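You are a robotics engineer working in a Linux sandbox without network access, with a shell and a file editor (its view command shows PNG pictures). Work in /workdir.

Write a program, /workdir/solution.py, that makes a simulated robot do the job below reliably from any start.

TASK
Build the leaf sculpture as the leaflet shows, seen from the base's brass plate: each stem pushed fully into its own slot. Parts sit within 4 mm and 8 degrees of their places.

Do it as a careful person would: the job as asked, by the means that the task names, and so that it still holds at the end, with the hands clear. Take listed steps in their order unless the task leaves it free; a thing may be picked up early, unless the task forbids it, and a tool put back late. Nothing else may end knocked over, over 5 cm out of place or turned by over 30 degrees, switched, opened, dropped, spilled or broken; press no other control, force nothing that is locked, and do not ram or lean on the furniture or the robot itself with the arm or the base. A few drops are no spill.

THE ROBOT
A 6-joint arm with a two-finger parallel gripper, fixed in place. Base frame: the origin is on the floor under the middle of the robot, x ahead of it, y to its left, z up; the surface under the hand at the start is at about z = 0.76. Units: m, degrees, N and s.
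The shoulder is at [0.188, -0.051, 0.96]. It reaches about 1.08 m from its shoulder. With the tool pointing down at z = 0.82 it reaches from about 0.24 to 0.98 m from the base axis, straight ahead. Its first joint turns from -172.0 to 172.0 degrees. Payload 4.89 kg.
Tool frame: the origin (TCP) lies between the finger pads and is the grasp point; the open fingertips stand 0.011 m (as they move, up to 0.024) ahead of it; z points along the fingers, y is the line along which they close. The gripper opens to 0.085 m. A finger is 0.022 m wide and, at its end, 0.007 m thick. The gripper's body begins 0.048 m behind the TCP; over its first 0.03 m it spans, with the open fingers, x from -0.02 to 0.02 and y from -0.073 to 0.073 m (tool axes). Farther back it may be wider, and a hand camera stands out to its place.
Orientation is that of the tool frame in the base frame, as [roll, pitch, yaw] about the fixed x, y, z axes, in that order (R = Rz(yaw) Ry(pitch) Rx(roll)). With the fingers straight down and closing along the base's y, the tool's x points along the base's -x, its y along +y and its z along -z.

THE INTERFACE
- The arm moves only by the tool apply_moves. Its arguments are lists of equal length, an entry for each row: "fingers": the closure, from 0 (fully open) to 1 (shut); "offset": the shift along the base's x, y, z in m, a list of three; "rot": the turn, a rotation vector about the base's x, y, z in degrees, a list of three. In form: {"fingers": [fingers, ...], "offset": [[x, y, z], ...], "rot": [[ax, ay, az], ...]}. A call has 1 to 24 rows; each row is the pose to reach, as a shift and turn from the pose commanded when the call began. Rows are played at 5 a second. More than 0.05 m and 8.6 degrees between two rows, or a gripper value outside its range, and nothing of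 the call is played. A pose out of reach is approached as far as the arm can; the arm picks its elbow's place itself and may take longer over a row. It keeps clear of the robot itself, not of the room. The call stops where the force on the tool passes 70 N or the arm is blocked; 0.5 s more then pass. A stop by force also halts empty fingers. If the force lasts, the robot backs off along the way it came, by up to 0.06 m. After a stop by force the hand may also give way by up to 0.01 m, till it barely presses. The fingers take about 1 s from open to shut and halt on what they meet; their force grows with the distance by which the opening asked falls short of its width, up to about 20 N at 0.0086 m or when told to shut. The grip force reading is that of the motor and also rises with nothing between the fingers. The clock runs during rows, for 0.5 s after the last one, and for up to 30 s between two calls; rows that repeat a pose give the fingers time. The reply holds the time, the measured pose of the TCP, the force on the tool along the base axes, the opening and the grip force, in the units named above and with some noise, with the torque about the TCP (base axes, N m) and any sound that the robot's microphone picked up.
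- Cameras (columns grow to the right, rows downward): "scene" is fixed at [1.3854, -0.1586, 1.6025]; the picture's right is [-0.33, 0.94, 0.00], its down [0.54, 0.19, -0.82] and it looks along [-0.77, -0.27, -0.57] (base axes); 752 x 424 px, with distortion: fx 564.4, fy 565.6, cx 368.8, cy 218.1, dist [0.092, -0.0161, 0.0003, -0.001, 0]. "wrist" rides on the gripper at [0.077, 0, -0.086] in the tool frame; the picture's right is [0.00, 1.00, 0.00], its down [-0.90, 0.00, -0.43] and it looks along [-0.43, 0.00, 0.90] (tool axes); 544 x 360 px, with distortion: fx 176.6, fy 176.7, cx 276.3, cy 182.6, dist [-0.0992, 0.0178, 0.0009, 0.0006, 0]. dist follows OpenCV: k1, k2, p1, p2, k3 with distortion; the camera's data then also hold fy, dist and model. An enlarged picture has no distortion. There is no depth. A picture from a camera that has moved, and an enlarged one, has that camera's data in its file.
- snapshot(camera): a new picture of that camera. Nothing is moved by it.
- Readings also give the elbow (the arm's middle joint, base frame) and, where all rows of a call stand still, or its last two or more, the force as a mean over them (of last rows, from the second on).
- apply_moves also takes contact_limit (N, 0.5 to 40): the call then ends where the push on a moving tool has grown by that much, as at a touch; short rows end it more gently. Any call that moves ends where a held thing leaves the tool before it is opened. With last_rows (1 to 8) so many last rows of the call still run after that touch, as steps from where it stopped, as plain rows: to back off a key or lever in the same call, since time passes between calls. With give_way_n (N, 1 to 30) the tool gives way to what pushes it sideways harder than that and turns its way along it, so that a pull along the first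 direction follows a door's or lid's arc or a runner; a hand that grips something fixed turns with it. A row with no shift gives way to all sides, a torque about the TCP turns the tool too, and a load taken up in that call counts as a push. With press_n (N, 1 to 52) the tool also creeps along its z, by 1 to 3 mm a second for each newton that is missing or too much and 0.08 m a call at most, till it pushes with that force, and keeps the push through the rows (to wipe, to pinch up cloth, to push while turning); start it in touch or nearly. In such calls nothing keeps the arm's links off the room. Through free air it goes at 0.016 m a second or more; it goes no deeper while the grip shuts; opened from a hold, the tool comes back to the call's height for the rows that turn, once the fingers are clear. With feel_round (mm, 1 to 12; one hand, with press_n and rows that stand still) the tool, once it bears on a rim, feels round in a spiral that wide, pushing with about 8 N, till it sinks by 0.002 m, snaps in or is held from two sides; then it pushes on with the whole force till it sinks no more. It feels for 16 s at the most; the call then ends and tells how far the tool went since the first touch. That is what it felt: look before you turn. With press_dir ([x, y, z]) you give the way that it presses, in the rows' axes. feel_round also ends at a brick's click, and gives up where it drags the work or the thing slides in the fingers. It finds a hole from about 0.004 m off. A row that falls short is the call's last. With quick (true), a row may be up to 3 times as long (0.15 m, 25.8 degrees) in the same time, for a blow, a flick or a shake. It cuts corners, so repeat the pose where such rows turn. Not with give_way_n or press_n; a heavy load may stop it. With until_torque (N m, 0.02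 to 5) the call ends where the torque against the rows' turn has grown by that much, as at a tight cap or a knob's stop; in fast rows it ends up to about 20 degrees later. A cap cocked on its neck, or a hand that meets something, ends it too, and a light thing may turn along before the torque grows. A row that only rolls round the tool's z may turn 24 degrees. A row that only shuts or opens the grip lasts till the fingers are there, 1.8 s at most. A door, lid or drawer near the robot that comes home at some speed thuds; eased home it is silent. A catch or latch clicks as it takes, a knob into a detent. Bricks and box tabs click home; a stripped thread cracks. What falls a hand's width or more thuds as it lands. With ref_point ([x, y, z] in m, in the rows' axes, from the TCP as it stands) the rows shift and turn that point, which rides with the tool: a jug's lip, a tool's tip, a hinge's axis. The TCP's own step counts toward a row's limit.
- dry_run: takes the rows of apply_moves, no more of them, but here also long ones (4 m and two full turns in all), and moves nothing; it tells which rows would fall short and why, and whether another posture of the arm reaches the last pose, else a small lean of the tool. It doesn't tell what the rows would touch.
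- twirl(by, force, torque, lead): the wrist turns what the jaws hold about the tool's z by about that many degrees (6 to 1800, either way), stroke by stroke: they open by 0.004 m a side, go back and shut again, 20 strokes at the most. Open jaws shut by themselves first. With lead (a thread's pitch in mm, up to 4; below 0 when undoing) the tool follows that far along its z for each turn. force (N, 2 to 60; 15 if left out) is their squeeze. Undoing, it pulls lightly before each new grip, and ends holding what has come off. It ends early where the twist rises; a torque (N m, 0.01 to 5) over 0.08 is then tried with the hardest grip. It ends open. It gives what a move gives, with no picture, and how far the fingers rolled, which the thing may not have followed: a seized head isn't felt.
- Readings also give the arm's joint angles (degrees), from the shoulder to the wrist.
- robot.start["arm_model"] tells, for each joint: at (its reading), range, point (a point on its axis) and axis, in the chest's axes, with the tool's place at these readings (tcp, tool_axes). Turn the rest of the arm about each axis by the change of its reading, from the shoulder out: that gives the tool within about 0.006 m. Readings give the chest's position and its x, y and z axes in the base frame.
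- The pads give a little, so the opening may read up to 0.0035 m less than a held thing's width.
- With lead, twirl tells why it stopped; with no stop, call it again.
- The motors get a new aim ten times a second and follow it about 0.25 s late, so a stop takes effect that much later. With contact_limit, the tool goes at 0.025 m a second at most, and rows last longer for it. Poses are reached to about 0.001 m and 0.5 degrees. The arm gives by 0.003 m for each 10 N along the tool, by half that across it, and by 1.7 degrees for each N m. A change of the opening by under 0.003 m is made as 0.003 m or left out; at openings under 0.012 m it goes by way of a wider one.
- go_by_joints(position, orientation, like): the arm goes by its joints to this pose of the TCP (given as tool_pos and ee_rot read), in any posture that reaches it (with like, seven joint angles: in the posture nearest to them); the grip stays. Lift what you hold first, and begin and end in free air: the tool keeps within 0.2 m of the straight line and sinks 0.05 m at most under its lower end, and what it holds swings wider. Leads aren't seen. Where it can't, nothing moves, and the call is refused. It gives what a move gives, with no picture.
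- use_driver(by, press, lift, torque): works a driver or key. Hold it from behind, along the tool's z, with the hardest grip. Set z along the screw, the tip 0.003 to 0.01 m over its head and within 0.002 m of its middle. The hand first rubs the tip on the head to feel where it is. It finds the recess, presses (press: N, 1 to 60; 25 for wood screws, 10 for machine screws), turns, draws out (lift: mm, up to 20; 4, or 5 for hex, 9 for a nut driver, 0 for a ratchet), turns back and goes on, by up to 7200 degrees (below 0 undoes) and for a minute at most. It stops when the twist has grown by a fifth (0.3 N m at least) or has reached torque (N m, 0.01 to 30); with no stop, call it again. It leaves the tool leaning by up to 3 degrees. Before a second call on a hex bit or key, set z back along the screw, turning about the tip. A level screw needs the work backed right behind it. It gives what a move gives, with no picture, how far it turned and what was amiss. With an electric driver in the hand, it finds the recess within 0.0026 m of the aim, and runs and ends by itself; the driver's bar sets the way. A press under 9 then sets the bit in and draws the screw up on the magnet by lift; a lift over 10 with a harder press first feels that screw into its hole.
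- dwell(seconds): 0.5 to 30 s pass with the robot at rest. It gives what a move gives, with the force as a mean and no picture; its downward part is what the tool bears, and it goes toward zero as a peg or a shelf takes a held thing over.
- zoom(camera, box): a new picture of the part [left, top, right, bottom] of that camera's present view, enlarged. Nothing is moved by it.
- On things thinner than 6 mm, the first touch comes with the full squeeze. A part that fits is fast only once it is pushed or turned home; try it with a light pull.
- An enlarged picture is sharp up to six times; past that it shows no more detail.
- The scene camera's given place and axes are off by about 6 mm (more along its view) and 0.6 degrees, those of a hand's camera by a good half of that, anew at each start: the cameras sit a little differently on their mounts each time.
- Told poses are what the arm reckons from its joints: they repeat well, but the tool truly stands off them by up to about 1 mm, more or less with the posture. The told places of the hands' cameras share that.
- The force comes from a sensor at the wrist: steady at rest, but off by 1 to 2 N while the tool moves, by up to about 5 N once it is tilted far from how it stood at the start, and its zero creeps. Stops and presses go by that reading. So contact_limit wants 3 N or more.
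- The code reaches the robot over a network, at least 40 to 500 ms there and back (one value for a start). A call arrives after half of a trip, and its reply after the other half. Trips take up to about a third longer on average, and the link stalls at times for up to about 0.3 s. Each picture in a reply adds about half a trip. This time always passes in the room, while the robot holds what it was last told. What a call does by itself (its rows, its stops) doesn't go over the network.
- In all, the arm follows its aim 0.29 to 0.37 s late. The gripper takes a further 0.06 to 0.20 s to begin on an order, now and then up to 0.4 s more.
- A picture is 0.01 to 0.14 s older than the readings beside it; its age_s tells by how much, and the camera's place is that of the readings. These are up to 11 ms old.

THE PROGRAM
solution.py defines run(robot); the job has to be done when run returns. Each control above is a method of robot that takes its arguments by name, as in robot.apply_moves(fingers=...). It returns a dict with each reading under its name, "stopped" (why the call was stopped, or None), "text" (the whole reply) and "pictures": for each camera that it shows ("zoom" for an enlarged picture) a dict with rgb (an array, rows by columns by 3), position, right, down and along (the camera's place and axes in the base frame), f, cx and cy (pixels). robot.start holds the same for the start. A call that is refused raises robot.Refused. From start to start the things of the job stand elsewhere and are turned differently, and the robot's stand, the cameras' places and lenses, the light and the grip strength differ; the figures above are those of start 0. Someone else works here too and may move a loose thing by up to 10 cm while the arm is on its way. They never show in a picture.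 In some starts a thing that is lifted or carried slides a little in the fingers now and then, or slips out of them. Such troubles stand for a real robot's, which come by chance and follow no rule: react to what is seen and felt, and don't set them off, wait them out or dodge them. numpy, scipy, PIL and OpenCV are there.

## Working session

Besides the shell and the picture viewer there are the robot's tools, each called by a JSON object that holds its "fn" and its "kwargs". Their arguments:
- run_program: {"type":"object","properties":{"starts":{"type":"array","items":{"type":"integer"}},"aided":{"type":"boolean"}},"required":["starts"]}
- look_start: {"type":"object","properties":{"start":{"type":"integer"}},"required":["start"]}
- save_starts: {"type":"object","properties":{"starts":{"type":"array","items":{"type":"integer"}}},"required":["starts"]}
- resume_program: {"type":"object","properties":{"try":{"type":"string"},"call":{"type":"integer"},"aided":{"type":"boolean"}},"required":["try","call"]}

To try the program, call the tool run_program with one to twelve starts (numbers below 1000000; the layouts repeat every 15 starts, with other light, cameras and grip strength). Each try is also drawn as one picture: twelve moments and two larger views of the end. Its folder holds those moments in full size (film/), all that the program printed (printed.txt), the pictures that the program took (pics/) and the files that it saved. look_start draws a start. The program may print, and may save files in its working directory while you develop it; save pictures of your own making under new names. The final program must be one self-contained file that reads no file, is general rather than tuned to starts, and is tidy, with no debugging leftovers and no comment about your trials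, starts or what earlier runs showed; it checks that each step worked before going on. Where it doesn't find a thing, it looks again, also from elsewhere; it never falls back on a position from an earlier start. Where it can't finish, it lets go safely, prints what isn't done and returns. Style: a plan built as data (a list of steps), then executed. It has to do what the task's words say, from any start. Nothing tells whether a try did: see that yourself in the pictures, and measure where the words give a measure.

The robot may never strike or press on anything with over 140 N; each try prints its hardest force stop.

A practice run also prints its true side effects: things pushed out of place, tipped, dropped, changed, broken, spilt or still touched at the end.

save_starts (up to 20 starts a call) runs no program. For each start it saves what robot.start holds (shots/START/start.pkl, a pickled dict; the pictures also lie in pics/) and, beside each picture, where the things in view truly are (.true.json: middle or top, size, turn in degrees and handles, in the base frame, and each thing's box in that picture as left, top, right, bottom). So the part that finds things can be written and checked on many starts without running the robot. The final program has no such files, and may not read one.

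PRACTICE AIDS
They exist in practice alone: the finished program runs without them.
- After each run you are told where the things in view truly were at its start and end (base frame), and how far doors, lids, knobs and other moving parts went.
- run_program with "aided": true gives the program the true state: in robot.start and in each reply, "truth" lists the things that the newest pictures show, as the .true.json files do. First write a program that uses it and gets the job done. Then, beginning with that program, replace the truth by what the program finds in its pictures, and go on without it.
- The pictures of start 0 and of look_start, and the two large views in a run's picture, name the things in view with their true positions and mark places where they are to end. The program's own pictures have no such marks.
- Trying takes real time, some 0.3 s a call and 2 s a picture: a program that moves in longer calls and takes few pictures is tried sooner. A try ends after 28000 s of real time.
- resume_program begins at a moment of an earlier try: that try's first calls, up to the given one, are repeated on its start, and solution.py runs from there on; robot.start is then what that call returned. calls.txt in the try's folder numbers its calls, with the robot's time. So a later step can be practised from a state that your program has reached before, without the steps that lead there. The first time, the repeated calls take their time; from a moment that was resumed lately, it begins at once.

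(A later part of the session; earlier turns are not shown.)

```bash
cd /workdir; cat src/a_basics.py src/b_hand.py src/b_view.py src/c_arm.py
```

```text
import copy
import itertools
from dataclasses import dataclass, replace
from functools import lru_cache

import cv2
import numpy as np
from scipy import ndimage
from scipy.optimize import least_squares
from scipy.spatial import ConvexHull, cKDTree
from scipy.spatial.transform import Rotation

# ---------------------------------------------------------------------------
# Geometry. A pose is a 4 x 4 matrix; lengths are in m and angles in degrees.
# ---------------------------------------------------------------------------

EX, EY, UP = np.eye(3)


def unit(v):
    v = np.asarray(v, float)
    return v / np.linalg.norm(v, axis=-1, keepdims=True)


def heading(angle):
    return np.array([np.cos(np.radians(angle)), np.sin(np.radians(angle)), 0.0])


def bearing(v):
    return np.degrees(np.arctan2(v[1], v[0]))


def turn(axis, angle):
    return Rotation.from_rotvec(unit(axis) * angle, degrees=True).as_matrix()


def axes(z, x):
    """The rotation with this z axis whose x axis is nearest to x."""
    z = unit(z)
    x = unit(x - np.dot(x, z) * z)
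    return np.column_stack([x, np.cross(z, x), z])


def pose(position=(0, 0, 0), rotation=np.eye(3)):
    t = np.eye(4)
    t[:3, :3], t[:3, 3] = rotation, position
    return t


def inverse(t):
    return pose(-t[:3, :3].T @ t[:3, 3], t[:3, :3].T)


def apply(t, points):
    return np.asarray(points, float) @ t[:3, :3].T + t[:3, 3]


def shifted(t, shift):
    return pose(t[:3, 3] + shift, t[:3, :3])


def nudge(six):
    """The small motion with this shift and rotation vector (in radians)."""
    return pose(six[:3], cv2.Rodrigues(np.asarray(six[3:], float))[0])


def turn_between(a, b):
    return Rotation.from_matrix(b[:3, :3] @ a[:3, :3].T).as_rotvec(degrees=True)


def is_near(a, b, shift, angle):
    return np.linalg.norm((a - b)[:3, 3]) < shift and np.linalg.norm(turn_between(a, b)) < angle


def box(x, y, z):
    return np.array(list(itertools.product(x, y, z)), float)


# ---------------------------------------------------------------------------
# The hand, as convex parts in the tool frame
# ---------------------------------------------------------------------------

PAD_HALF_WIDTH = 0.011


def fingertip(opening):
    """How far the fingertips stand ahead of the TCP."""
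    return -0.0325 + np.sqrt(0.057 ** 2 - (opening / 2 - 0.006) ** 2)


def finger_parts(opening):
    """Pad, finger and linkage on the +y side."""
    h, t, share = opening / 2, fingertip(opening), opening / 0.085
    knuckle_y, knuckle_z = 0.064 + 0.006 * share, -0.064 - 0.022 * share
    ankle = [(h, t - 0.037), (h + 0.015, t - 0.037), (h + 0.035, t - 0.046)]
    links = [(h, t - 0.055), (h + 0.038, t - 0.052), (knuckle_y, knuckle_z),
             (knuckle_y, knuckle_z - 0.01), (0.04, -0.1), (0.004, -0.1)]
    return [box((-0.011, 0.011), (h, h + 0.007), (t - 0.038, t)),
            box((-0.009, 0.009), (h, h + 0.0145), (t - 0.045, t - 0.006)),
            np.array([(x, y, z) for x in (-0.0135, 0.0135) for y, z in ankle + links[:2]]),
            np.array([(x, y, z) for x in (-0.0195, 0.0195) for y, z in links])]


def body_parts():
    """Palm, housing, cable box, camera and the camera's strut."""
    rim = [0.042 * heading(a)[:2] for a in range(0, 360, 45)]
    lens = box(*[(-0.015, 0.015)] * 3) @ turn(EY, -25.5).T + [0.082, 0, -0.0985]
    return [box((-0.02, 0.02), (-0.03, 0.03), (-0.1, -0.048)),
            np.array([(x, y, z) for x, y in rim for z in (-0.2, -0.1)]),
            box((-0.054, -0.028), (-0.018, 0.018), (-0.124, -0.084)),
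            lens,
            np.vstack([box((0.03,), (-0.007, 0.007), (-0.128, -0.112)),
                       box((0.075,), (-0.007, 0.007), (-0.112, -0.096))])]


class Solid:
    """Convex parts, for the distance of points from them."""

    def __init__(self, parts):
        faces = [np.unique(ConvexHull(part).equations.round(6), axis=0) for part in parts]
        self.corners = np.vstack(parts)
        self.faces = np.vstack(faces).astype(np.float32)
        self.firsts = np.cumsum([0] + [len(f) for f in faces[:-1]])

    def distance(self, points):
        """At most the true distance; below zero inside."""
        over = self.faces[:, :3] @ np.asarray(points, np.float32).T + self.faces[:, 3:]
        return np.min([part.max(0) for part in np.split(over, self.firsts[1:])], axis=0)


@lru_cache(maxsize=None)
def hand_solids(opening):
    """The fingers on the +y side, and the rest of the hand."""
    parts = finger_parts(opening)
    return Solid(parts[:2]), Solid(parts[2:] + body_parts())


def hand_gaps(tool, opening, points, radii):
    """How far beads are from the fingers, and from the rest of the hand."""
    local = apply(inverse(tool), points)
    local[:, 1] = abs(local[:, 1])
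    return [solid.distance(local) - radii for solid in hand_solids(opening)]


# ---------------------------------------------------------------------------
# Pictures
# ---------------------------------------------------------------------------

def told_pose(picture):
    columns = np.column_stack([picture[k] for k in ("right", "down", "along")])
    return pose(picture["position"], Rotation.from_matrix(columns).as_matrix())


class Camera:
    """One of the robot's cameras, with the error of its told pose."""

    OVERLAP = 0.93

    def __init__(self, name, picture):
        self.name, self.first = name, picture
        self.size = np.array(picture["rgb"].shape[1::-1], float)
        self.error = np.eye(4)
        self.table_colour = None

    def windows(self, told, points, zoom):
        """The boxes that cover these points when enlarged, for zoom calls."""
        local = apply(inverse(told @ self.error), points).reshape(-1, 3)
        flat = np.clip(local[:, :2] / np.maximum(local[:, 2:], 1e-3), -1.6, 1.6)
        r2 = (flat ** 2).sum(1, keepdims=True)
        k1, k2 = self.first["dist"][:2]
        pixels = [self.first["cx"], self.first["cy"]] + self.first["f"] * flat * (1 + k1 * r2 + k2 * r2 * r2)
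        pixels = np.clip(pixels, 0, self.size)
        low, high, tile = pixels.min(0), pixels.max(0), self.size / zoom
        counts = np.ceil((high - low) / (tile * self.OVERLAP) - 0.15).clip(1)
        boxes = []
        for index in itertools.product(*map(np.arange, counts)):
            middle = (low + high) / 2 + (index - (counts - 1) / 2) * tile * self.OVERLAP
            if len(pixels) < 20 or np.all(abs(pixels - middle) < tile / 2, axis=1).mean() > 0.03:
                boxes.append(self.window(middle, zoom))
        return boxes

    def window(self, middle, zoom):
        half = self.size / zoom / 2
        middle = np.clip(middle, half, self.size - half)
        return [round(float(k), 2) for k in (*(middle - half), *(middle + half))]


class View:
    """Enlarged pictures from one place, joined into one that is free of distortion."""

    def __init__(self, camera, pictures):
        self.camera, self.told, self.shades = camera, told_pose(pictures[-1]), None
        self.f = float(np.median([p["f"] for p in pictures]))
        ends = np.array([(np.array([(0, 0), p["rgb"].shape[1::-1]]) - [p["cx"], p["cy"]]) * self.f / p["f"]
                         for p in pictures])
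        self.centre = -ends[:, 0].min(0)
        self.size = tuple(int(round(k)) for k in ends[:, 1].max(0) + self.centre)
        self.rgb = np.zeros((*self.size[::-1], 3), np.uint8)
        self.clear = np.zeros(self.size[::-1], np.uint8)
        for p, (corner, _) in zip(pictures, ends):
            warp = np.column_stack([np.eye(2) * self.f / p["f"], corner + self.centre])
            tile = cv2.warpAffine(p["rgb"], warp, self.size, flags=cv2.INTER_CUBIC, borderMode=cv2.BORDER_REPLICATE)
            filled = cv2.warpAffine(np.ones(p["rgb"].shape[:2], np.uint8), warp, self.size, flags=cv2.INTER_NEAREST)
            shared = (filled & self.clear) > 0
            if shared.sum() > 500:
                gain = np.median((self.rgb[shared] + 1.0) / (tile[shared] + 1.0))
                tile = cv2.convertScaleAbs(tile, alpha=gain)
            np.copyto(self.rgb, tile, where=(self.clear == 0)[..., None])
            self.clear |= filled
        self.framed, self.hand, self.screens = self.clear, None, None

    def cover(self, parts, margin=0.0):
        """1 where these convex parts, grown by the margin, stand in the picture."""
        mask = np.zeros_like(self.clear)
        for part in parts:
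            pixels, depth = self.project(part)
            if depth.min() > 0.005:
                outline = cv2.convexHull(np.clip(pixels, -2e4, 2e4).round().astype(np.int32))
                cv2.fillConvexPoly(mask, outline, 1)
                cv2.polylines(mask, [outline], True, 1, int(min(2 * margin * self.f / depth.mean(), 200)) + 1)
        return mask

    def leave_out(self, arm, links):
        """Mark where the hand, and with links the rest of the arm, stands in the picture."""
        parts = arm.parts()
        self.hand = arm.pose, round(max(arm.opening, 0), 3)
        self.framed = self.framed & 1 - self.cover(parts[1] if links else [])
        self.clear = self.framed & 1 - self.cover(parts[0] if links else parts[0][:9], 0.001)

    def screen(self, unlike, alike):
        """Mark convex parts: those unlike the thing sought hide what is behind them, those like it all they overlap."""
        self.screens = np.float32(9) * (1 - self.cover(alike))
        for part in unlike:
            np.minimum(self.screens, self.project(part)[1].min(), out=self.screens, where=self.cover([part]) > 0)

    def before_hand(self, points):
        """Which of these points the hand does not hide."""
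        rays = self.pose[:3, 3] - points
        steps = np.minimum(np.geomspace(0.003, 0.3, 36), np.linalg.norm(rays, axis=1)[:, None] - 0.04)
        along = (points[:, None] + steps[..., None] * unit(rays)[:, None]).reshape(-1, 3)
        return np.min(hand_gaps(*self.hand, along, 0.001), axis=0).reshape(steps.shape).min(1) > 0

    @property
    def pose(self):
        return self.told @ self.camera.error

    @property
    def lens(self):
        return np.array([[self.f, 0, self.centre[0]], [0, self.f, self.centre[1]], [0, 0, 1]])

    def project(self, points):
        """Pixels and depths of points."""
        local = apply(inverse(self.pose), points)
        depth = np.maximum(local[..., 2], 1e-3)
        return self.centre + self.f * local[..., :2] / depth[..., None], depth

    def shows(self, pixels, with_hand=False):
        u, v = np.round(np.moveaxis(pixels, -1, 0)).astype(int)
        inside = (u >= 0) & (v >= 0) & (u < self.size[0]) & (v < self.size[1])
        return inside & ((self.framed if with_hand else self.clear)[v * inside, u * inside] > 0)

    def on_plane(self, image, chart, z):
        """An image of this view as it falls on the level plane at z."""
        world = inverse(self.pose)
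        corner = apply(world, [*chart.corner, z])
        warp = self.lens @ np.column_stack([world[:3, :2] * chart.step, corner])
        return cv2.warpPerspective(image, warp, chart.size,
                                   flags=cv2.INTER_LINEAR | cv2.WARP_INVERSE_MAP)


class Chart:
    """A grid of square cells over the base frame's x and y that takes in some points."""

    def __init__(self, points, margin, step):
        points = np.atleast_2d(points)[:, :2]
        self.corner, self.step = points.min(0) - margin, step
        self.size = tuple(int(k / step) + 1 for k in np.ptp(points, axis=0) + 2 * margin)

    def cells(self, points):
        return (np.asarray(points)[..., :2] - self.corner) / self.step

    def places(self, cells):
        return self.corner + np.asarray(cells) * self.step


def sample(image, pixels):
    """The image's values between its pixels."""
    flat = np.asarray(pixels, np.float32).reshape(-1, 2)
    padded = np.resize(flat, (-(-len(flat) // 1024), 1024, 2))
    values = cv2.remap(image, padded, None, cv2.INTER_LINEAR, borderMode=cv2.BORDER_REPLICATE)
    return values.reshape(-1, *image.shape[2:])[:len(flat)].reshape(*pixels.shape[:-1], *image.shape[2:])


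# ---------------------------------------------------------------------------
# The arm
# ---------------------------------------------------------------------------

SPARE = 1.0


class Kinematics:
    """Closed-form joints of the six-joint arm, elbow up and wrist not flipped."""

    # The robot's mast limits the swing of the first joint, by the lean of the second and by how far out the wrist is.
    LEAST_BY_LEAN = (11, 17, 24, 42, 46, 50, 56), (-113.5, -107.5, -107.5, -115.5, -119, -124, -142)
    LEAST_BY_WRIST = (0.275, 0.3, 0.32, 0.335, 0.36), (-105, -107, -109.5, -113, -140)
    MOST_BY_LEAN = (-25, -19, -15, -2, 3), (29, 37, 66, 96, 118)
    # The last four joints keep within these angles, clear of straight and of folded postures.
    EASY = np.array([(-180, 180), (-180, 180), (8, 156), (-6, 231), (14, 166), (-180, 180)])

    def __init__(self, start):
        model = start["arm_model"]
        real = [k for k, axis in enumerate(model["axis"]) if np.any(axis)]
        point = np.array(model["point"])[real]
        across, last = np.array(model["axis"])[[real[1], real[5]]]
        self.limits = np.clip(np.array(model["range"])[real] + [1, -1], *self.EASY.T[..., None])
        self.origin = np.array(start["chest position"]) + point[0]

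        def flat(v):
            return np.linalg.norm(v - across * (v @ across))

        self.upper, self.fore = flat(point[2] - point[1]), flat(point[3] - point[2])
        self.side = (point[4] - point[0]) @ across
        self.reach = (np.array(model["tcp"]) - point[4]) @ last
        self.link = np.linalg.norm(np.array(model["tcp"]) - self.reach * last - point[4])
        self.barred = []  # postures that the arm has turned out not to reach

    def solve(self, tool):
        """The joints for a pose of the tool, or None where it is out of reach."""
        x, z = tool[:3, 0], tool[:3, 2]
        centre = tool[:3, 3] - self.reach * z - self.origin
        radius = np.hypot(centre[0], centre[1])
        if radius < self.side + 0.03:
            return None
        swing = bearing(centre) - np.degrees(np.arcsin(self.side / radius))
        out, across = heading(swing), heading(swing + 90)
        link = unit(np.cross(z, across))
        wrist = centre - self.link * link
        r, h = wrist @ out, wrist[2]
        cosine = (r * r + h * h - self.upper ** 2 - self.fore ** 2) / (2 * self.upper * self.fore)
        if abs(cosine) > 1:
            return None
        elbow = np.arccos(cosine)
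        lift = np.arctan2(r, h) - np.arctan2(self.fore * np.sin(elbow), self.upper + self.fore * cosine)
        pitch = np.arctan2(-link[2], link @ out)
        yaw = np.arccos(np.clip(z @ across, -1, 1))
        roll = np.arctan2(np.cross(-link, x) @ z, -link @ x)
        return np.array([swing, *np.degrees([lift, elbow, lift + elbow - pitch, yaw, roll])])

    def joints(self, tool, spare=0.0):
        """As solve, but only for a posture that is within the arm's range, with some degrees to spare."""
        q = self.solve(tool)
        if q is None or np.any(q < self.limits[:, 0] + 2 * spare) or np.any(q > self.limits[:, 1] - 2 * spare):
            return None
        if self.overswing(q, spare) or any(np.all(abs(q - other) < [3, 3, 6, 15, 15, 60]) for other in self.barred):
            return None
        return q

    def overswing(self, q, spare):
        out = np.sin(np.radians([q[1], q[1] + q[2]])) @ [self.upper, self.fore]
        least = max(np.interp(q[1], *self.LEAST_BY_LEAN), np.interp(out, *self.LEAST_BY_WRIST))
        return q[0] - min(max(q[0], least + spare), np.interp(q[1], *self.MOST_BY_LEAN) - spare)

    def swung(self, tool, angle):
        return pose(self.origin, turn(UP, angle)) @ shifted(tool, -self.origin)

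    def off_mast(self, tool, spare=SPARE):
        """This pose, swung as far as it takes to keep some degrees from the mast."""
        q = self.solve(tool)
        return tool if q is None else self.swung(tool, -self.overswing(q, spare + 0.01))

    def nearby(self, tool, yaws=(0,), partner=np.eye(4)):
        """This pose, or one that is a little nearer, farther or turned, that is in reach with its partner."""
        out = unit((tool[:3, 3] - self.origin) * [1, 1, 0])
        for shift, sign, yaw in itertools.product(np.arange(0, 0.3, 0.015), (-1, 1), yaws):
            trial = pose(tool[:3, 3] + sign * shift * out, turn(UP, yaw) @ tool[:3, :3])
            trial = self.off_mast(self.off_mast(trial @ partner) @ inverse(partner))
            a, b = self.joints(trial, SPARE), self.joints(trial @ partner, SPARE)
            if a is not None and b is not None and abs(a - b).max() < 40:
                return trial
        return None

    def chain(self, q):
        """The places of shoulder, elbow and wrist joints, and the tool's pose."""
        out, across = heading(q[0]), heading(q[0] + 90)

        def leaning(angle):
            return out * np.sin(np.radians(angle)) + UP * np.cos(np.radians(angle))

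        elbow = self.origin + self.upper * leaning(q[1])
        wrist = elbow + self.fore * leaning(q[1] + q[2])
        link = leaning(q[1] + q[2] - q[3] + 90)
        centre = wrist + self.side * across + self.link * link
        z = turn(-link, q[4] - 90) @ np.cross(across, link)
        places = np.array([self.origin + self.side * across, elbow + self.side * across, elbow,
                           wrist, wrist + self.side * across, centre])
        return places, pose(centre + self.reach * z, axes(z, turn(z, q[5]) @ -link))


class Blocked(Exception):
    """A step went otherwise than planned."""


class Arm:
    ROW_SHIFT, ROW_TURN, ROWS, FULL_OPENING = 0.045, 8.0, 22, 0.085

    def __init__(self, robot):
        self.robot, self.reading = robot, robot.start
        self.kinematics = Kinematics(robot.start)
        self.closure = 0.0

    @property
    def pose(self):
        rotation = Rotation.from_euler("xyz", self.reading["ee_rot"], degrees=True)
        return pose(self.reading["tool_pos"], rotation.as_matrix())

    @property
    def opening(self):
        return self.reading["grip_width"]

    @property
    def force(self):
        return np.array(self.reading["ft_force"])

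    def parts(self):
        """Convex solids round the hand and the links, as they stand."""
        fingers = [part * [1, side, 1] for part in finger_parts(max(self.opening, 0)) for side in (1, -1)]
        places = self.kinematics.chain(self.kinematics.solve(self.pose))[0]
        ball = 0.072 * unit(np.delete(box(*[(-1, 0, 1)] * 3), 13, axis=0))
        links = [np.vstack([a + ball, b + ball]) for a, b in zip(places, places[1:])]
        return [apply(self.pose, part) for part in fingers + body_parts()], links

    def set_opening(self, opening):
        """Choose the opening that the next rows will ask for."""
        self.closure = float(np.clip(1 - opening / self.FULL_OPENING, 0, 1))

    def rows_between(self, a, b, pace=1.0):
        """Poses from a to b: in a straight line, turning as the joints would."""
        qa, qb = self.kinematics.solve(a), self.kinematics.solve(b)
        whole = turn_between(a, b)
        by_joints = qa is not None and qb is not None and max(np.linalg.norm(whole), abs(qa[5] - qb[5])) > 25
        shift = b[:3, 3] - a[:3, 3]
        angle = max(np.linalg.norm(whole), abs(qa[5] - qb[5] - qa[0] + qb[0]) if by_joints else 0)
        count = int(max(np.linalg.norm(shift) / self.ROW_SHIFT, angle / self.ROW_TURN) / pace) + 1
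        for _ in range(6):
            rows = []
            for t in np.arange(1, count) / count:
                if by_joints:
                    rotation = self.kinematics.chain(qa + (qb - qa) * t)[1][:3, :3]
                else:
                    rotation = Rotation.from_rotvec(whole * t, degrees=True).as_matrix() @ a[:3, :3]
                rows.append(pose(a[:3, 3] + shift * t, rotation))
            rows.append(b)
            widest = max(np.linalg.norm(turn_between(p, q)) for p, q in zip([a] + rows, rows))
            if widest <= self.ROW_TURN * pace:
                return rows
            count += 1 + int(count * min(widest / (self.ROW_TURN * pace) - 1, 0.5))
        raise Blocked("no smooth way between two poses")

    def rows_by_joints(self, a, b, pace):
        """Poses from a to b as the joints would go, keeping off the mast."""
        kinematics, rows = self.kinematics, [a]
        fine = [kinematics.off_mast(kinematics.chain(q)[1], 0.3)
                for q in np.linspace(kinematics.solve(a), kinematics.solve(b), 250)[1:-1]] + [b]
        for row, following in zip(fine, fine[1:]):
            if not is_near(rows[-1], following, pace * self.ROW_SHIFT, pace * self.ROW_TURN):
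                rows.append(row)
        return rows[1:] + [b]

    def ways(self, a, b):
        """The ways from a to b that keep within reach, each as poses that lie half a row apart."""
        for between in (self.rows_between, self.rows_by_joints):
            rows = between(a, b, 0.5)
            if all(self.kinematics.joints(row) is not None for row in rows[1:-1]):
                yield rows

    def play(self, rows, **options):
        """Go through these poses; tells why the arm stopped short, or None."""
        origin = self.pose
        for first in range(0, len(rows), self.ROWS):
            part = rows[first:first + self.ROWS]
            self.reading = self.robot.apply_moves(
                fingers=[self.closure] * len(part),
                offset=[(row[:3, 3] - origin[:3, 3]).tolist() for row in part],
                rot=[turn_between(origin, row).tolist() for row in part], **options)
            if self.reading["stopped"]:
                return self.reading["stopped"]
            origin = part[-1]
            if "out of reach" in self.reading["text"] and not is_near(self.pose, origin, 0.002, 1.0):
                self.kinematics.barred.append(self.kinematics.solve(self.pose))
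                raise Blocked("the arm can't reach there")
        return None

    def follow(self, rows):
        """Go through free air along these poses and come to rest."""
        stop = self.play(rows + rows[-1:])
        if stop:
            raise Blocked(stop)

    def go(self, goal, pace=0.25):
        self.follow(self.rows_between(self.pose, goal, pace))

    def feel(self, near, far, limit):
        """Go to one pose and creep on to the other, but stop at a touch; tells whether there was one."""
        rows = self.rows_between(self.pose, near, 0.15) + self.rows_between(near, far, 0.025)
        return self.play(rows + rows[-1:], contact_limit=limit) is not None

    def grip(self, opening):
        self.set_opening(opening)
        self.play([self.pose] * 2)
```

```bash
cd /workdir; cat src/i_space.py src/j_plan.py
```

```text
# ---------------------------------------------------------------------------
# Grasps, and the room that the robot has for them
# ---------------------------------------------------------------------------

STAND_OFF, LIFT, CLIMB_STEP = 0.045, 0.04, 0.02


@lru_cache(maxsize=None)
def hand_points(opening):
    """Points on the fingers, and on the rest of the hand."""
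    def skin(parts, spacing):
        points = np.vstack([np.linspace(a, b, int(np.linalg.norm(b - a) / spacing) + 2) for part in parts
                            for face in part[ConvexHull(part).simplices] for a, b in itertools.combinations(face, 2)])
        return points[np.unique((points / spacing).round(), axis=0, return_index=True)[1]]

    parts = [part * [1, side, 1] for part in finger_parts(opening) for side in (1, -1)]
    return np.vstack([skin(parts[:4], 0.005), *parts[:4]]), skin(parts[4:] + body_parts(), 0.012)


@dataclass(frozen=True, eq=False)
class Grasp:
    tool: np.ndarray  # the tool's pose in the stem's frame
    width: float  # of what comes between the pads
    spare: float  # how much shallower it may be
    cost: float
    key: tuple
    grounded: bool = False  # whether the fingertips are to go down till they touch

    @property
    def manner(self):
        return self.key[0], *self.key[3:]

    def opening(self, margin):
        return round(self.width + (0.012 if margin > 0.002 else 0.007), 3)


def pinch(place, roll, pitch, flip, depth):
    """The tool's pose in a stem's frame, with the pads' foremost corner so deep past its axis at this place.

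    The fingers close across the leaf at roll 0 and lean over it at a pitch above 0; with flip 1 the
    camera is on the tenon's side.
    """
    side, sine, cosine = heading(roll + 90), np.sin(np.radians(pitch)), np.cos(np.radians(pitch))
    z, x = -side * cosine - UP * sine, side * sine - UP * cosine
    tips = UP * place - side * depth + np.sign(pitch) * PAD_HALF_WIDTH * x
    return pose(tips - z * fingertip(0.006), axes(z, flip * x))


def flange_pinch(roll, offset, flip):
    """The tool's pose in a stem's frame, to pinch the collar by its faces with the fingertips on the tenon."""
    side, across = heading(roll + 90), heading(roll)
    tips = UP * (TENON + COLLAR_TOP) / 2 + side * (abs(side) @ [0.006, 0.0035, 0]) + across * offset
    return pose(tips + side * fingertip(0.004), axes(-side, flip * across))


@lru_cache(maxsize=None)
def shank_places(length, roll, pitch, depth):
    """Places on the shank where the pads fit between collar and leaf, with the play at each."""
    points, radii, shank = stem_beads(length)
    places = np.arange(COLLAR_TOP + 0.002, length - LEAF, 0.001)
    moved = (points[~shank] - places[:, None, None] * UP).reshape(-1, 3)
    gaps = [hand_gaps(pinch(0, roll, pitch, 1, depth), opening, moved, np.tile(radii[~shank], len(places)))
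            for opening in (0.006, 0.018)]
    play = np.min(gaps, axis=(0, 1)).reshape(len(places), -1).min(1)
    good = np.flatnonzero(play >= max(min(play.max() - 0.0002, 0.004), 0.0012))
    if not len(good):
        return []
    count = int(np.ptp(places[good]) / 0.012) + 1
    chosen = good[np.linspace(0, len(good) - 1, count).astype(int)] if count > 1 else good[[len(good) // 2]]
    return list(zip(places[chosen], play[chosen]))


@lru_cache(maxsize=None)
def grasps_at_roll(length, roll, upright):
    """The ways to hold a stem with the fingers closing along this direction."""
    kinds = []
    askew = abs((roll + 45) % 90 - 45)
    flat = abs((roll + 90) % 180 - 90) < 45
    for pitch, depth in itertools.product((45, 35, 55, 25, 65, 0, -20, -35, -50), (0.008, 0.005)):
        for place, play in shank_places(length, roll, pitch, depth):
            cost = abs(pitch - 45) / 40 + 8 * abs(place - 0.4 * length) + 100 * max(0.004 - play, 0) + (depth < 0.006) / 5
            kinds.append(("shank", place, pitch, depth, 0.006, depth - 0.0025, cost))
    if askew < 16 and not flat:
        for pitch in (90, 70, 50) if upright else (0, 25, -25, 45):
            depth = 0.011 if upright else 0.008
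            kinds.append(("leaf", length - 0.03, pitch, depth, 0.004, depth + 0.008, 1.0 + abs(pitch - 90) / 90))
    if askew < 21 and not upright:
        for pitch in (0, 25, -25):
            width = 0.018 if flat else 0.013
            kinds.append(("collar", 0.017 + pitch / 5000, pitch, 0.006, width, 0.006, 2.5 + abs(pitch) / 50))
            if flat:
                kinds.append(("edges", length - 0.033, pitch, 0.006, 0.036, 0.0055, 3.5 + abs(pitch) / 50))
    grasps = []
    for flip in (1, -1):
        grasps += [Grasp(pinch(place, roll, pitch, flip, depth), width, spare, cost + 0.9 * (flip < 0),
                         (kind, round(place / 0.025), round(roll / 90), pitch, flip))
                   for kind, place, pitch, depth, width, spare, cost in kinds]
        corner = np.sign(heading(roll + 90)) * [0.009, 0.0065, 0] @ heading(roll)
        for offset in () if upright else (0, 0.009, -0.009):
            if askew < 6 or offset * corner >= 0:
                grasps.append(Grasp(flange_pinch(roll, offset, flip), 0.004, 0.0005, 4.5 + 50 * abs(offset),
                                    ("flange", offset, round(roll / 90), 0, flip), grounded=True))
    points, radii, _ = stem_beads(length)
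    return [grasp for grasp in grasps if hand_gaps(grasp.tool, grasp.width, points, radii)[1].min() > 0.002]


def grasps_for(stem, at):
    """The ways to hold a stem that lies or stands so, the better first."""
    upright = is_upright(at)
    level = 0 if upright else 5 * round((bearing(at[2, :2]) - 90) / 5)
    rolls = [q + k for q in range(0, 360, 90) for k in (0, 20, -20)] if upright else (0, 10, -10, 20, -20)
    grasps = [replace(grasp, cost=grasp.cost + abs((roll + 45) % 90 - 45) / 12)
              for roll in rolls for grasp in grasps_at_roll(stem.length, (level + roll) % 360, upright)]
    return sorted(grasps, key=lambda grasp: grasp.cost)


class Space:
    """The room that boards, clutter and some stems leave, less a margin."""

    STEP = 0.0015

    def __init__(self, kinematics, clutter, boards, stems, margin):
        self.kinematics, self.margin, self.spare, self.boards = kinematics, margin, 700 * margin, boards
        coarse = clutter.chart
        self.chart = Chart([coarse.corner, coarse.places(np.array(coarse.size) - 1)], 0.0, self.STEP)
        things = cv2.warpAffine(clutter.heights, np.eye(2, 3) * coarse.step / self.STEP, self.chart.size,
                                flags=cv2.INTER_NEAREST)
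        ground = np.zeros_like(things)
        for board in boards:
            outline = cv2.convexHull(self.chart.cells(board.corners()).round().astype(np.int32))
            cv2.fillConvexPoly(ground, outline, board.size[2])
        beads = np.vstack([np.zeros((0, 5))] + [
            np.column_stack([apply(s.pose, points), radii, np.full(len(radii), is_upright(s.pose))])
            for s in stems for points, radii, _ in [stem_beads(s.length)]])
        self.beads, tops = beads[:, :3], np.zeros_like(things)
        high = (beads[:, 4] > 0) | (beads[:, 2] > TABLE + 0.05)
        self.points, self.radii = beads[high, :3], beads[high, 3]
        for heights, some in ((tops, beads[high]), (ground, beads[~high])):
            for way in [0 * UP] + [heading(a) for a in range(0, 360, 45)]:
                rims = some[:, :3] + (some[:, 3:4] - self.STEP / 2) * way
                np.maximum.at(heights, self.index(rims), some[:, 2] + some[:, 3] - TABLE)
        self.fine = self.grown(np.maximum(ground, things + 0.003 * (things > 0)), margin)
        self.rough = np.maximum(self.grown(ground, 0.003 + margin), self.grown(things, 0.006 + 2 * margin))
        self.all = np.max([ground, things, tops], axis=0)
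        self.wide, self.far = self.grown(self.all, 0.012 + 2 * margin), self.grown(self.all, 0.06)

    def grown(self, heights, margin):
        cells = int(margin / self.STEP + 0.5)
        shape = cv2.MORPH_ELLIPSE if cells < 6 else cv2.MORPH_RECT
        return cv2.dilate(heights, cv2.getStructuringElement(shape, (2 * cells + 1,) * 2))

    def index(self, points):
        cells = np.clip(self.chart.cells(points) + 0.5, 0, np.array(self.chart.size) - 1).astype(int)
        return cells[..., 1], cells[..., 0]

    def above(self, heights, points):
        """How far these points keep above a map of heights."""
        return (points[..., 2] - TABLE - heights[self.index(points)]).min(-1)

    def arm_clear(self, tool, spare=None):
        q = self.kinematics.joints(tool, self.spare if spare is None else spare)
        if q is None:
            return False
        places = self.kinematics.chain(q)[0][2:]
        return self.above(self.far, np.linspace(places[:-1], places[1:], 5).reshape(-1, 3)) > 0.06

    def hand_clear(self, tool, opening, upwards=0.0):
        """Whether there is room for the hand at this pose, and for so far above it."""
        fingers, body = (apply(tool, points) for points in hand_points(opening))
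        if self.above(self.fine, fingers) < 0 or self.above(self.rough, body) < 0.003 + self.margin:
            return False
        rises = np.arange(0, upwards + 0.001, 0.012)
        points = (self.points - rises[:, None, None] * UP).reshape(-1, 3)
        near = np.linalg.norm(points - apply(tool, -0.07 * UP), axis=1) < 0.14
        if near.any():
            fingers, body = hand_gaps(tool, opening, points[near], np.tile(self.radii, len(rises))[near])
            if fingers.min() < self.margin or body.min() < self.margin + 0.001:
                return False
        return self.arm_clear(tool)

    def workable(self, tool, grasp):
        """Whether the open hand can come and go along its axis, and the shut one from above."""
        opening = grasp.opening(self.margin)
        return (all(self.hand_clear(tool @ pose(-k * UP), opening) for k in (0, STAND_OFF / 2, STAND_OFF))
                and self.arm_clear(shifted(tool, LIFT * UP))
                and self.hand_clear(tool, grasp.width, 0.16)
                and self.hand_clear(tool @ pose(-STAND_OFF * UP), opening, 0.16))

    def eased(self, at, grasp, most):
        """The tool's pose for a stem at this pose, raised by up to so much to clear the fingers; or None."""
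        tool = at @ grasp.tool
        rise = max(0.0005 - self.above(self.fine, apply(tool, hand_points(grasp.opening(self.margin))[0])), 0)
        tool = shifted(tool, rise * UP)
        return tool if rise <= most and self.workable(tool, grasp) else None

    def fitted(self, at, grasp):
        """This grasp on a stem at this pose, made as shallow as it has to be; or None."""
        tool = self.eased(at, grasp, grasp.spare)
        if tool is None:
            return None
        return replace(grasp, tool=inverse(at) @ tool, grounded=grasp.grounded or tool[2, 3] > (at @ grasp.tool)[2, 3])

    def stem_clear(self, stem, at):
        """Whether a stem can be lowered to stand at this pose."""
        points = apply(at, stem_beads(stem.length)[0])[:, :2]
        return not len(self.beads) or cKDTree(self.beads[:, :2]).query(points)[0].min() > 0.006

    def load_clear(self, points):
        near = len(self.points) and cKDTree(self.points).query(points)[0].min() < 0.008 + self.margin
        return not near and self.above(self.rough, points) > 0.004

    def in_sight(self, tool, opening, points, eye):
        """The share of these points that neither the robot nor anything else hides from the eye."""
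        rays = (points[:, None] + np.geomspace(0.004, 0.9, 60)[:, None] * unit(eye - points)[:, None]).reshape(-1, 3)
        places = self.kinematics.chain(self.kinematics.solve(tool))[0]
        links = cKDTree(np.linspace(places[:-1], places[1:], 10).reshape(-1, 3)).query(rays)[0] - 0.09
        room = np.min([*hand_gaps(tool, opening, rays, 0.004), links, self.above(self.all, rays[:, None])], axis=0)
        return (room.reshape(len(points), -1).min(1) > 0).mean()

    def climb(self, tool, opening, load):
        """Poses that lead up from this one, as straight and as far as there is room and reach."""
        poses, out = [tool], bearing(tool[:3, 3] - self.kinematics.origin)
        sways = [0 * UP] + [far * heading(out + angle) for far in (0.008, 0.016, 0.03) for angle in (180, 0, 90, 270)]
        while poses[-1][2, 3] < TABLE + 0.55:
            for sway in sways:
                step = self.kinematics.off_mast(shifted(poses[-1], sway + CLIMB_STEP * UP), self.spare)
                plumb = not len(load) or np.linalg.norm((step - tool)[:2, 3]) < 0.003
                if (is_near(step, poses[-1], Arm.ROW_SHIFT, Arm.ROW_TURN) and self.hand_clear(step, opening)
                        and (plumb or self.load_clear(apply(step, load)))):
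                    poses.append(step)
                    break
            else:
                break
        return poses

    def route(self, arm, a, b, opening, load):
        """Poses to go along from a to b, as low as is safe, with these points in the hand; or None."""
        body = np.vstack([*hand_points(opening), load])
        climbs = [self.climb(end, opening, load) for end in (a, b)]

        def is_high(tool):
            return self.above(self.wide, apply(tool, body)) > 0.008 + 2 * self.margin

        for z in np.arange(max(a[2, 3], b[2, 3]), max(climb[-1][2, 3] for climb in climbs) + 0.01, CLIMB_STEP):
            up, down = ([step for step in climb if step[2, 3] < z + CLIMB_STEP / 2] for climb in climbs)
            if is_high(up[-1]) and is_high(down[-1]):
                for rows in arm.ways(up[-1], down[-1]):
                    if all(map(is_high, rows)) and all(self.arm_clear(row, 0.0) for row in rows[1:-1]):
                        return up[1:] + up[-1:] + rows[1::2] + down[-1:] + down[::-1]
        return None


# ---------------------------------------------------------------------------
# Planning. A stem goes to its slot in one move if a grasp suits both places. Otherwise it is first
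# laid down afresh or stood in a hole of the block, where it can be taken another way.
# ---------------------------------------------------------------------------

MARGINS = (0.004, 0.0022, 0.0008)
MOVE_COST = 2.0


@dataclass
class Place:
    """A stem's pose on the table, or in a board's frame."""
    at: np.ndarray
    board: Board = None

    @property
    def pose(self):
        return self.board.pose @ self.at if self.board else self.at


@dataclass
class Move:
    stem: Stem
    grasp: Grasp
    place: Place
    margin: float


def hole_places(board, hole):
    return [Place(pose(board.holes[hole] - TENON * UP, turn(UP, half)), board) for half in (0, 180)]


def lying(stem, middle, towards, roll):
    """The pose of a stem at rest on the table, on a face (roll 0 or 180) or on an edge."""
    low, far, high = (0.0065, stem.length - 0.002, 0.002) if roll % 180 == 0 else (0.009, stem.length - 0.033, 0.018)
    z = unit(heading(towards) + UP * (high - low) / (far - 0.018))
    collar = np.array([*middle[:2], TABLE + low]) - heading(towards) * (stem.length / 2 - 0.018)
    return pose(collar - 0.018 * z, axes(z, heading(towards + 90)) @ turn(UP, roll))


class Planner:
    """Finds the next move for one stem, among the other things as they are."""

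    def __init__(self, space, clutter, stem, avoid):
        """With points to avoid, the stem is only to be moved aside from them."""
        self.space, self.clutter, self.stem, self.avoid = space, clutter, stem, avoid
        self.base, self.block = space.boards
        self.slot = hole_places(self.base, stem.slot)

    def takes(self):
        grasps = (g for g in grasps_for(self.stem, self.stem.pose) if g.key[:3] not in self.stem.failed)
        return list(filter(None, (self.space.fitted(self.stem.pose, grasp) for grasp in grasps)))

    def puts(self, grasp, place):
        if place.board and (grasp.key[0] not in ("shank", "leaf") or grasp.manner in self.stem.unsuited):
            return False
        return self.space.eased(place.pose, grasp, 0.0005 if place.board else 0.007) is not None

    def holes(self):
        """The free holes of the block, those nearer to the robot first."""
        places = [place for hole in range(len(self.block.holes)) for place in hole_places(self.block, hole)
                  if self.space.stem_clear(self.stem, place.pose)
                  and np.all(np.linalg.norm(self.avoid - place.pose[:3, 3], axis=1) > 0.12)]
        return sorted(places, key=lambda place: np.linalg.norm(place.pose[:3, 3] - self.space.kinematics.origin))

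    def spots(self, rolls):
        """Free places to lie on the table, the roomier and nearer first."""
        space, stem, chart = self.space, self.stem, self.clutter.chart
        taken = space.all > 0
        taken[space.index(self.avoid)] = True
        room = cv2.distanceTransform((~taken).astype(np.uint8), cv2.DIST_L2, 3) * space.STEP
        edge = cv2.distanceTransform(np.pad(self.clutter.table, 1).astype(np.uint8), cv2.DIST_L2, 3) * chart.step
        middles = chart.places(np.argwhere(self.clutter.table[::5, ::5])[:, ::-1] * 5)
        detour = sum(np.linalg.norm(middles - at[:2, 3], axis=1) for at in (stem.pose, self.slot[0].pose))
        ranked = []
        for towards in range(0, 360, 30):
            points = middles[:, None] + np.linspace(-0.5, 0.5, 9)[:, None] * stem.length * heading(towards)[:2]
            free = room[space.index(points)].min(1)
            inside = sample(edge, chart.cells(points) + 1)
            cost = detour - 8 * np.minimum(free, 0.06) - 3 * np.minimum(inside.min(1), 0.12)
            cost[(free < 0.03) | (inside.min(1) < 0.045) | (inside[:, 4] < 0.07)] = np.inf
            for _ in range(5):
                k = cost.argmin()
                if np.isfinite(cost[k]):
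                    ranked.append((cost[k], towards, middles[k]))
                cost[np.linalg.norm(middles - middles[k], axis=1) < 0.09] = np.inf
        return [Place(lying(stem, middle, towards, roll))
                for _, towards, middle in sorted(ranked, key=lambda spot: spot[0]) for roll in rolls]

    def onward(self, places, goals, most):
        """Those of these places from which one move leads to one of the goals, with that move's cost."""
        suited = {}
        for place in places:
            side = is_upright(place.pose) or round(bearing(place.pose[2, :2]) / 90) % 4 + 2
            if side not in suited:
                good = (g for g in grasps_for(self.stem, place.pose) if any(self.puts(g, goal) for goal in goals))
                suited[side] = list(itertools.islice(good, most))
            grasp = next((g for g in suited[side] if self.space.fitted(place.pose, g)), None)
            if grasp:
                yield place, grasp.cost

    def best(self, grasps, places):
        """The cheapest way into one of these places, which come with the cost of going on from them."""
        found = []
        for rank, (place, cost) in enumerate(places):
            grasp = next((g for g in grasps if self.puts(g, place)), None)
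            if grasp:
                found.append((grasp.cost + cost + rank / 20, Move(self.stem, grasp, place, self.space.margin)))
            if len(found) == 6:
                break
        return min(found, key=lambda way: way[0], default=(np.inf, None))

    def next_move(self, grasps, may_seat):
        """The best first move with one of these grasps, and the cost of the whole way."""
        ways = [self.best(grasps, [(place, 0) for place in self.slot if may_seat])]
        if grasps and ways[0][0] > MOVE_COST + 1:
            level = abs(grasps[0].tool[0, 2]) < abs(grasps[0].tool[1, 2]) or is_upright(self.stem.pose)
            spots = self.spots((0, 180) if level else (0, 180, 90, 270))
            spots = [place for place in spots if any(self.puts(g, place) for g in grasps[:25])]
            holes = list(self.onward(self.holes(), self.slot, 12))
            ways.append(self.best(grasps, ((p, c + MOVE_COST) for p, c in self.onward(spots, self.slot, 12))))
            ways.append(self.best(grasps, [(p, c + MOVE_COST + 0.5) for p, c in holes]))
            if not any(move for _, move in ways):
                further = self.onward(spots, [place for place, _ in holes[:6]], 12)
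                ways.append(self.best(grasps, ((p, c + 2 * MOVE_COST + 2) for p, c in further)))
                ways.append(self.best(grasps, [(p, 20) for p in spots if len(self.avoid)]))
        return min(ways, key=lambda way: way[0])


def lies_on(upper, lower):
    """Whether lifting one stem would lift the other."""
    (a, ra, _), (b, rb, _) = stem_beads(upper.length), stem_beads(lower.length)
    gaps = apply(upper.pose, a)[:, None] - apply(lower.pose, b)
    over = np.linalg.norm(gaps[..., :2], axis=2) < ra[:, None] + rb - 0.0005
    return over.any() and not is_upright(upper.pose) and np.median(gaps[..., 2][over]) > 0.002


def best_move(table, stem, held=None, may_seat=True, avoid=np.zeros((0, 3))):
    """The cost and the next move for a stem, with the widest margin that is worth its while."""
    best = np.inf, None
    for level, margin in enumerate(MARGINS):
        if best[0] > 1.5 * level + 0.5:
            planner = Planner(table.space(margin, stem), table.clutter, stem, avoid)
            may_seat = may_seat and planner.space.stem_clear(stem, planner.slot[0].pose)
            cost, move = planner.next_move([held] if held else planner.takes(), may_seat)
            best = min(best, (cost + 1.5 * level, move), key=lambda way: way[0])
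    return best


def choose_move(table, wanted):
    """A move that brings one of the wanted stems nearer to its slot, if need be by clearing the way; or None."""
    loose = [stem for stem in table.known() if not stem.is_home()]
    free = [stem for stem in loose if not any(lies_on(other, stem) for other in loose if other is not stem)]
    ways = [(np.inf, None)]
    for stem in (stem for stem in wanted if stem in free):
        ways.append(best_move(table, stem))
        if ways[-1][0] < 3 * MOVE_COST:
            break
    move = min(ways, key=lambda way: way[0])[1]
    if move:
        return move
    in_the_way = []
    for stem, other in itertools.product((stem for stem in wanted if stem in loose), free):
        avoid = np.vstack([stem.beads, seat(table.base, stem.slot)[:3, 3]])
        gap = cKDTree(avoid[:, :2]).query(other.beads[:, :2])[0].min()
        if other is not stem and gap < (0.1 if is_upright(other.pose) else 0.028):
            in_the_way.append((gap - lies_on(other, stem), other, avoid))
    for _, other, avoid in sorted(in_the_way, key=lambda entry: entry[0]):
        move = best_move(table, other, may_seat=False, avoid=avoid)[1]
        if move:
            return move
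    return next(filter(None, (best_move(table, stem)[1] for stem in wanted if stem in loose and stem not in free)), None)
```

```bash
cd /workdir; cat src/k_table.py src/m_run.py
```

```text
# ---------------------------------------------------------------------------
# What is known of the things on the table, and the looking that keeps it true
# ---------------------------------------------------------------------------

class Table:
    EYE_HEIGHT, SAFE_HEIGHT, STEREO_STEP = 1.16, 1.08, pose(0.04 * EY)

    def __init__(self, robot, arm):
        self.arm, self.eyes, self.clutter = arm, Eyes(robot, arm), None
        self.boards = self.base, self.block = sculpture_base(), packing_block()
        self.stems = [Stem(size, colour, self.boards) for size in LENGTHS for colour in COLOURS]
        self.in_hand = None

    def known(self, *but):
        """The stems that lie or stand at known places."""
        return [stem for stem in self.stems if stem.pose is not None and stem not in (self.in_hand, *but)]

    def space(self, margin, *but):
        return Space(self.arm.kinematics, self.clutter, self.boards, self.known(*but), margin)

    def load(self):
        """Points of the held stem, in the tool's frame."""
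        return apply(inverse(self.arm.pose), self.in_hand.beads) if self.in_hand else np.zeros((0, 3))

    def way_to(self, goal, opening=0.0):
        arm, load, opening = self.arm, self.load(), round(max(opening, self.arm.opening), 3)
        return next(filter(None, (self.space(m).route(arm, arm.pose, goal, opening, load) for m in MARGINS)), None)

    def travel(self, goal, opening=0.0):
        """Take the hand to this pose over all that is in the way, opening it so far if it is empty."""
        route = self.way_to(goal, opening)
        if not route:
            self.rise()
            route = self.way_to(goal, opening)
        if not route:
            raise Blocked("there is no way for the hand")
        if not self.in_hand:
            self.arm.set_opening(opening)
        self.carry(route)

    def show(self):
        """Hold the stem where the scene camera sees it well, if there is such a place."""
        arm, space, load, trials = self.arm, self.space(MARGINS[0]), self.load(), []
        opening, eye = round(max(arm.opening, 0), 3), np.array(self.eyes.scene.first["position"])
        body = np.vstack([*hand_points(opening), load])
        for place in np.linspace(self.base.pose[:3, 3], self.block.pose[:3, 3], 4):
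            for yaw in range(-150, 151, 30):
                tool = pose(place, turn(UP, yaw) @ arm.pose[:3, :3])
                tool = shifted(tool, (0.03 - space.above(space.wide, apply(tool, body))) * UP)
                if space.arm_clear(tool):
                    sight = space.in_sight(tool, opening, apply(tool, load[::3]), eye)
                    facing = abs(tool[:3, 1] @ unit(eye - place))
                    trials.append((abs(yaw) / 900 + tool[2, 3] / 2 - sight - facing / 4, tool))
        for _, tool in sorted(trials, key=lambda trial: trial[0])[:5]:
            route = self.way_to(tool)
            if route:
                return self.carry(route)

    def carry(self, rows):
        """As Arm.follow, with the pose of a held stem kept up to date."""
        before = self.arm.pose
        try:
            self.arm.follow(rows)
        finally:
            if self.in_hand:
                self.in_hand.pose = self.arm.pose @ inverse(before) @ self.in_hand.pose

    def ease(self, goal):
        self.carry(self.arm.rows_between(self.arm.pose, goal, 0.25))

    def cross(self, goal):
        """Go from one pose high over the table to another; tells whether there was a way."""
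        rows = next(self.arm.ways(self.arm.pose, goal), None)
        if rows:
            self.carry(rows[1::2] + [goal])
        return bool(rows)

    def rise(self):
        """Take the hand up over all that stands on the table, and open it wide if it is empty."""
        arm, height = self.arm, self.SAFE_HEIGHT + 0.1 * bool(self.in_hand)
        steps = [arm.kinematics.off_mast(arm.pose)]
        if self.clutter:
            steps += self.space(MARGINS[-1]).climb(steps[0], round(max(arm.opening, 0), 3), self.load())[1:]
        self.carry(arm.rows_between(arm.pose, steps[0]) + [step for step in steps[1:] if step[2, 3] < height])
        top = arm.kinematics.nearby(shifted(arm.pose, max(height - arm.pose[2, 3], 0) * UP))
        if top is not None:
            self.carry([arm.kinematics.off_mast(row) for row in arm.rows_between(arm.pose, top, 0.5)])
        if not self.in_hand:
            arm.set_opening(arm.FULL_OPENING)

    def directions(self):
        """The level ways from the base to the block, and across that away from the robot."""
        along = unit((self.block.pose - self.base.pose)[:3, 3] * [1, 1, 0])
        across = np.cross(UP, along)
        return along, across * np.sign(across @ (self.block.pose[:3, 3] - self.arm.kinematics.origin))

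    def tour(self, line):
        """Take the hand's camera along the front and then the back of a line of places; tells which at each."""
        away = self.directions()[1]
        self.rise()
        for side, offset, lean, row in ((-1, -0.17, 0.3, line), (1, 0.11, 0.0, line[::-1])):
            rotation = axes(-UP + lean * away, side * away)
            for place in row:
                eye = np.array([*(place + offset * away)[:2], self.EYE_HEIGHT + 0.1 * bool(self.in_hand)])
                tool = pose(eye - rotation @ self.eyes.mount[:3, 3], rotation)
                tool = self.arm.kinematics.nearby(tool, (0, 12, -12, 24, -24), self.STEREO_STEP)
                if tool is not None and self.cross(tool):
                    yield side < 0

    def spot_boards(self):
        """Find the boards roughly: with the scene camera, and failing that with the hand's from all round."""
        arm, origin = self.arm, self.arm.kinematics.origin
        self.rise()
        first, chart, views = arm.pose, Chart(origin, 1.0, 0.0015), []
        for swing in (0, 25, 50, 75, 50, 25, 0, -25, -50, -75):
            if views:
                tool = arm.kinematics.nearby(arm.kinematics.swung(first, swing))
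                if tool is not None:
                    self.cross(tool)
                views.append(self.eyes.wide(self.eyes.wrist))
            views[:1] = [self.eyes.wide(self.eyes.scene)]
            matches = [board.match(dark_spots(views, chart, board.top)) for board in self.boards]
            if all(count > 4.2 for count, _ in matches):
                self.base.pose, self.block.pose = (at for _, at in matches)
                return views[0]
        raise Blocked("the base or the packing block is nowhere to be seen")

    def survey(self):
        """Look over the whole work area and find everything afresh."""
        eyes, first = self.eyes, self.clutter is None
        whole = self.spot_boards() if first else None
        along, away = self.directions()
        ends = self.base.pose[:3, 3] - 0.13 * along, self.block.pose[:3, 3] + 0.2 * along
        views, pairs = [], []
        for k, front in enumerate(self.tour(np.linspace(*ends, 5) + (not first) * 0.02 * (along + away))):
            views.append(eyes.wide(eyes.wrist))
            if front or k % 2 == 0:
                self.arm.go(self.arm.pose @ self.STEREO_STEP, pace=1.0)
                pairs.append((views[-1], eyes.wide(eyes.wrist)))
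            if k == 0:
                close = eyes.close(eyes.scene, disc(self.block.pose[:3, 3] + 0.04 * away, 0.29), 0.0008, 6)
        if first:
            self.learn_cameras(views, [whole, close])
        else:
            self.refind_boards(views)
        views.append(close)
        area = np.vstack([self.base.corners(0.1 if first else 0.2), self.block.corners(0.27 if first else 0.33)])
        find_stems(self.stems, views, area)
        self.clutter = Clutter(views + [whole] * first, [DepthMap(*pair) for pair in pairs], self.boards,
                               self.known(), np.vstack([self.base.corners(0.28), self.block.corners(0.35)]))

    def learn_cameras(self, wrist_views, scene_views):
        """Learn the table's colour in each camera, the cameras' errors and the boards' true poses."""
        for views in (wrist_views, scene_views[1:]):
            pixels = np.vstack([view.rgb[view.clear > 0][::11] for view in views])
            views[0].camera.table_colour = np.median(pixels, axis=0).astype(np.float32)
        for board in self.boards:
            count, board.pose = board.match(dark_spots(wrist_views, Chart(board.pose[:3, 3], 0.3, 0.001), board.top))
            if count < 4.2:
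                raise Blocked("the base or the packing block is not where it seemed to be")
        calibrate(self.eyes.wrist, self.boards, wrist_views, 0.025, free=True)
        calibrate(self.eyes.scene, self.boards, scene_views, 0.06, free=False)

    def register(self, board, views, play=0.001):
        """Correct a board's pose, and with it the stems that stand in it; tells whether it is there."""
        standing = {stem: stem.hole_in(board) for stem in self.known() if stem.hole_in(board) is not None}
        board.filled, last, told = set(standing.values()), board.pose, [view.told for view in views]
        reaches = (0.004, 0.002, 0.0015, 0.001)
        if play > 0.001:
            board.pose, reaches = self.sought(board, views), (0.008, *reaches)
        there = register(board, views, reaches, play) > 0.3
        if not there:
            board.pose = last
            for view, as_told in zip(views, told):
                view.told = as_told
        for stem in standing:
            stem.pose = board.pose @ inverse(last) @ stem.pose
        return there

    def sought(self, board, views):
        if board is self.base:
            return board.trace(views)
        at = board.match(dark_spots(views, Chart(board.pose[:3, 3], 0.3, 0.001), board.top))[1]
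        if at is None:
            return board.pose
        quarters = [slid(at, (0, 0, k * np.pi / 2)) for k in range(4)]
        return max(quarters, key=lambda quarter: quarter[:3, 0] @ board.pose[:3, 0])

    def refind_boards(self, views):
        for board in self.boards:
            if not self.register(board, views):
                self.register(board, views, play=0.01)

    def search(self, middle, wanted=()):
        """Look round a place from above; find the boards, the wanted stems and those nearby afresh."""
        middle, views = np.array([*middle[:2], TABLE]), []
        area, along = disc(middle, 0.22), self.directions()[0]
        for _ in self.tour([middle - 0.1 * along, middle + 0.1 * along]):
            views.append(self.eyes.close(self.eyes.wrist, area, 0.0009))
        views.append(self.eyes.close(self.eyes.scene, area, 0.0008))
        self.refind_boards(views)
        near = [stem for stem in self.known(*wanted) if np.linalg.norm((stem.beads - middle)[:, :2], axis=1).min() < 0.07]
        if near or wanted:
            find_stems([*wanted, *near], views, area, self.known(*wanted, *near))

    def glance(self, stem, also=(), detail=0.0005):
        """Both cameras' views of a stem, and of some points, with what is close round them."""
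        points = (np.vstack([stem.beads[::3], *also])[:, None] + box(*[(-0.012, 0.012)] * 3)).reshape(-1, 3)
        views = [self.eyes.close(camera, points, detail, 2) for camera in (self.eyes.wrist, self.eyes.scene)]
        others = [(other.colour == stem.colour, part) for other in self.known(stem) for part in other.parts]
        for view in views:
            view.screen([part for alike, part in others if not alike], [part for alike, part in others if alike])
        return views

    def confirm(self, stem):
        """Refine the pose of a stem that the hand is near; tells whether it is there."""
        last, spread, pivot = stem.pose, (0.002, 0.002, 0.002, 0.03, 0.03, 0.2), None
        if any(stem.hole_in(board) is not None for board in self.boards):
            spread, pivot = (0.0007, 0.0007, 0.001, 0.02, 0.02, 0.05), pose(TENON * UP)
        there = stem.fit(self.glance(stem), spread, pivot, WELL_SEEN) > LIKELY
        stem.pose = stem.pose if there else last
        return there


def disc(middle, radius):
    """Points just over the table, round a place."""
    points = box(*[np.linspace(-radius, radius, 13)] * 2, (0,))
    return points[np.linalg.norm(points, axis=1) < 1.02 * radius] + [*middle[:2], TABLE + 0.01]


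# ---------------------------------------------------------------------------
# The plan
# ---------------------------------------------------------------------------

# The leaflet's design, from left to right as seen from the brass plate
SLOTS = ["short gold", "tall black", "medium green", "tall gold", "short black",
         "tall green", "medium gold", "short green", "medium black"]

PLAN = [
    (Builder.survey,),
    (Builder.seat, ["short gold", "short black", "short green"]),
    (Builder.seat, ["medium green", "medium gold", "medium black"]),
    (Builder.seat, ["tall black", "tall gold", "tall green"]),
    (Builder.inspect,),
]


def run(robot):
    builder = Builder(robot)
    for slot, name in enumerate(SLOTS):
        builder.stems[name].slot = slot
    for steps in (PLAN, [(Builder.let_go_safely,)]):
        try:
            for step, *arguments in steps:
                step(builder, *arguments)
        except (Blocked, robot.Refused) as trouble:
            print(f"Stopped: {trouble}")
    undone = [name for name in SLOTS if not builder.stems[name].is_home()]
    print(f"Not in their slots: the {', '.join(undone)} stems." if undone else "The sculpture is built.")
```

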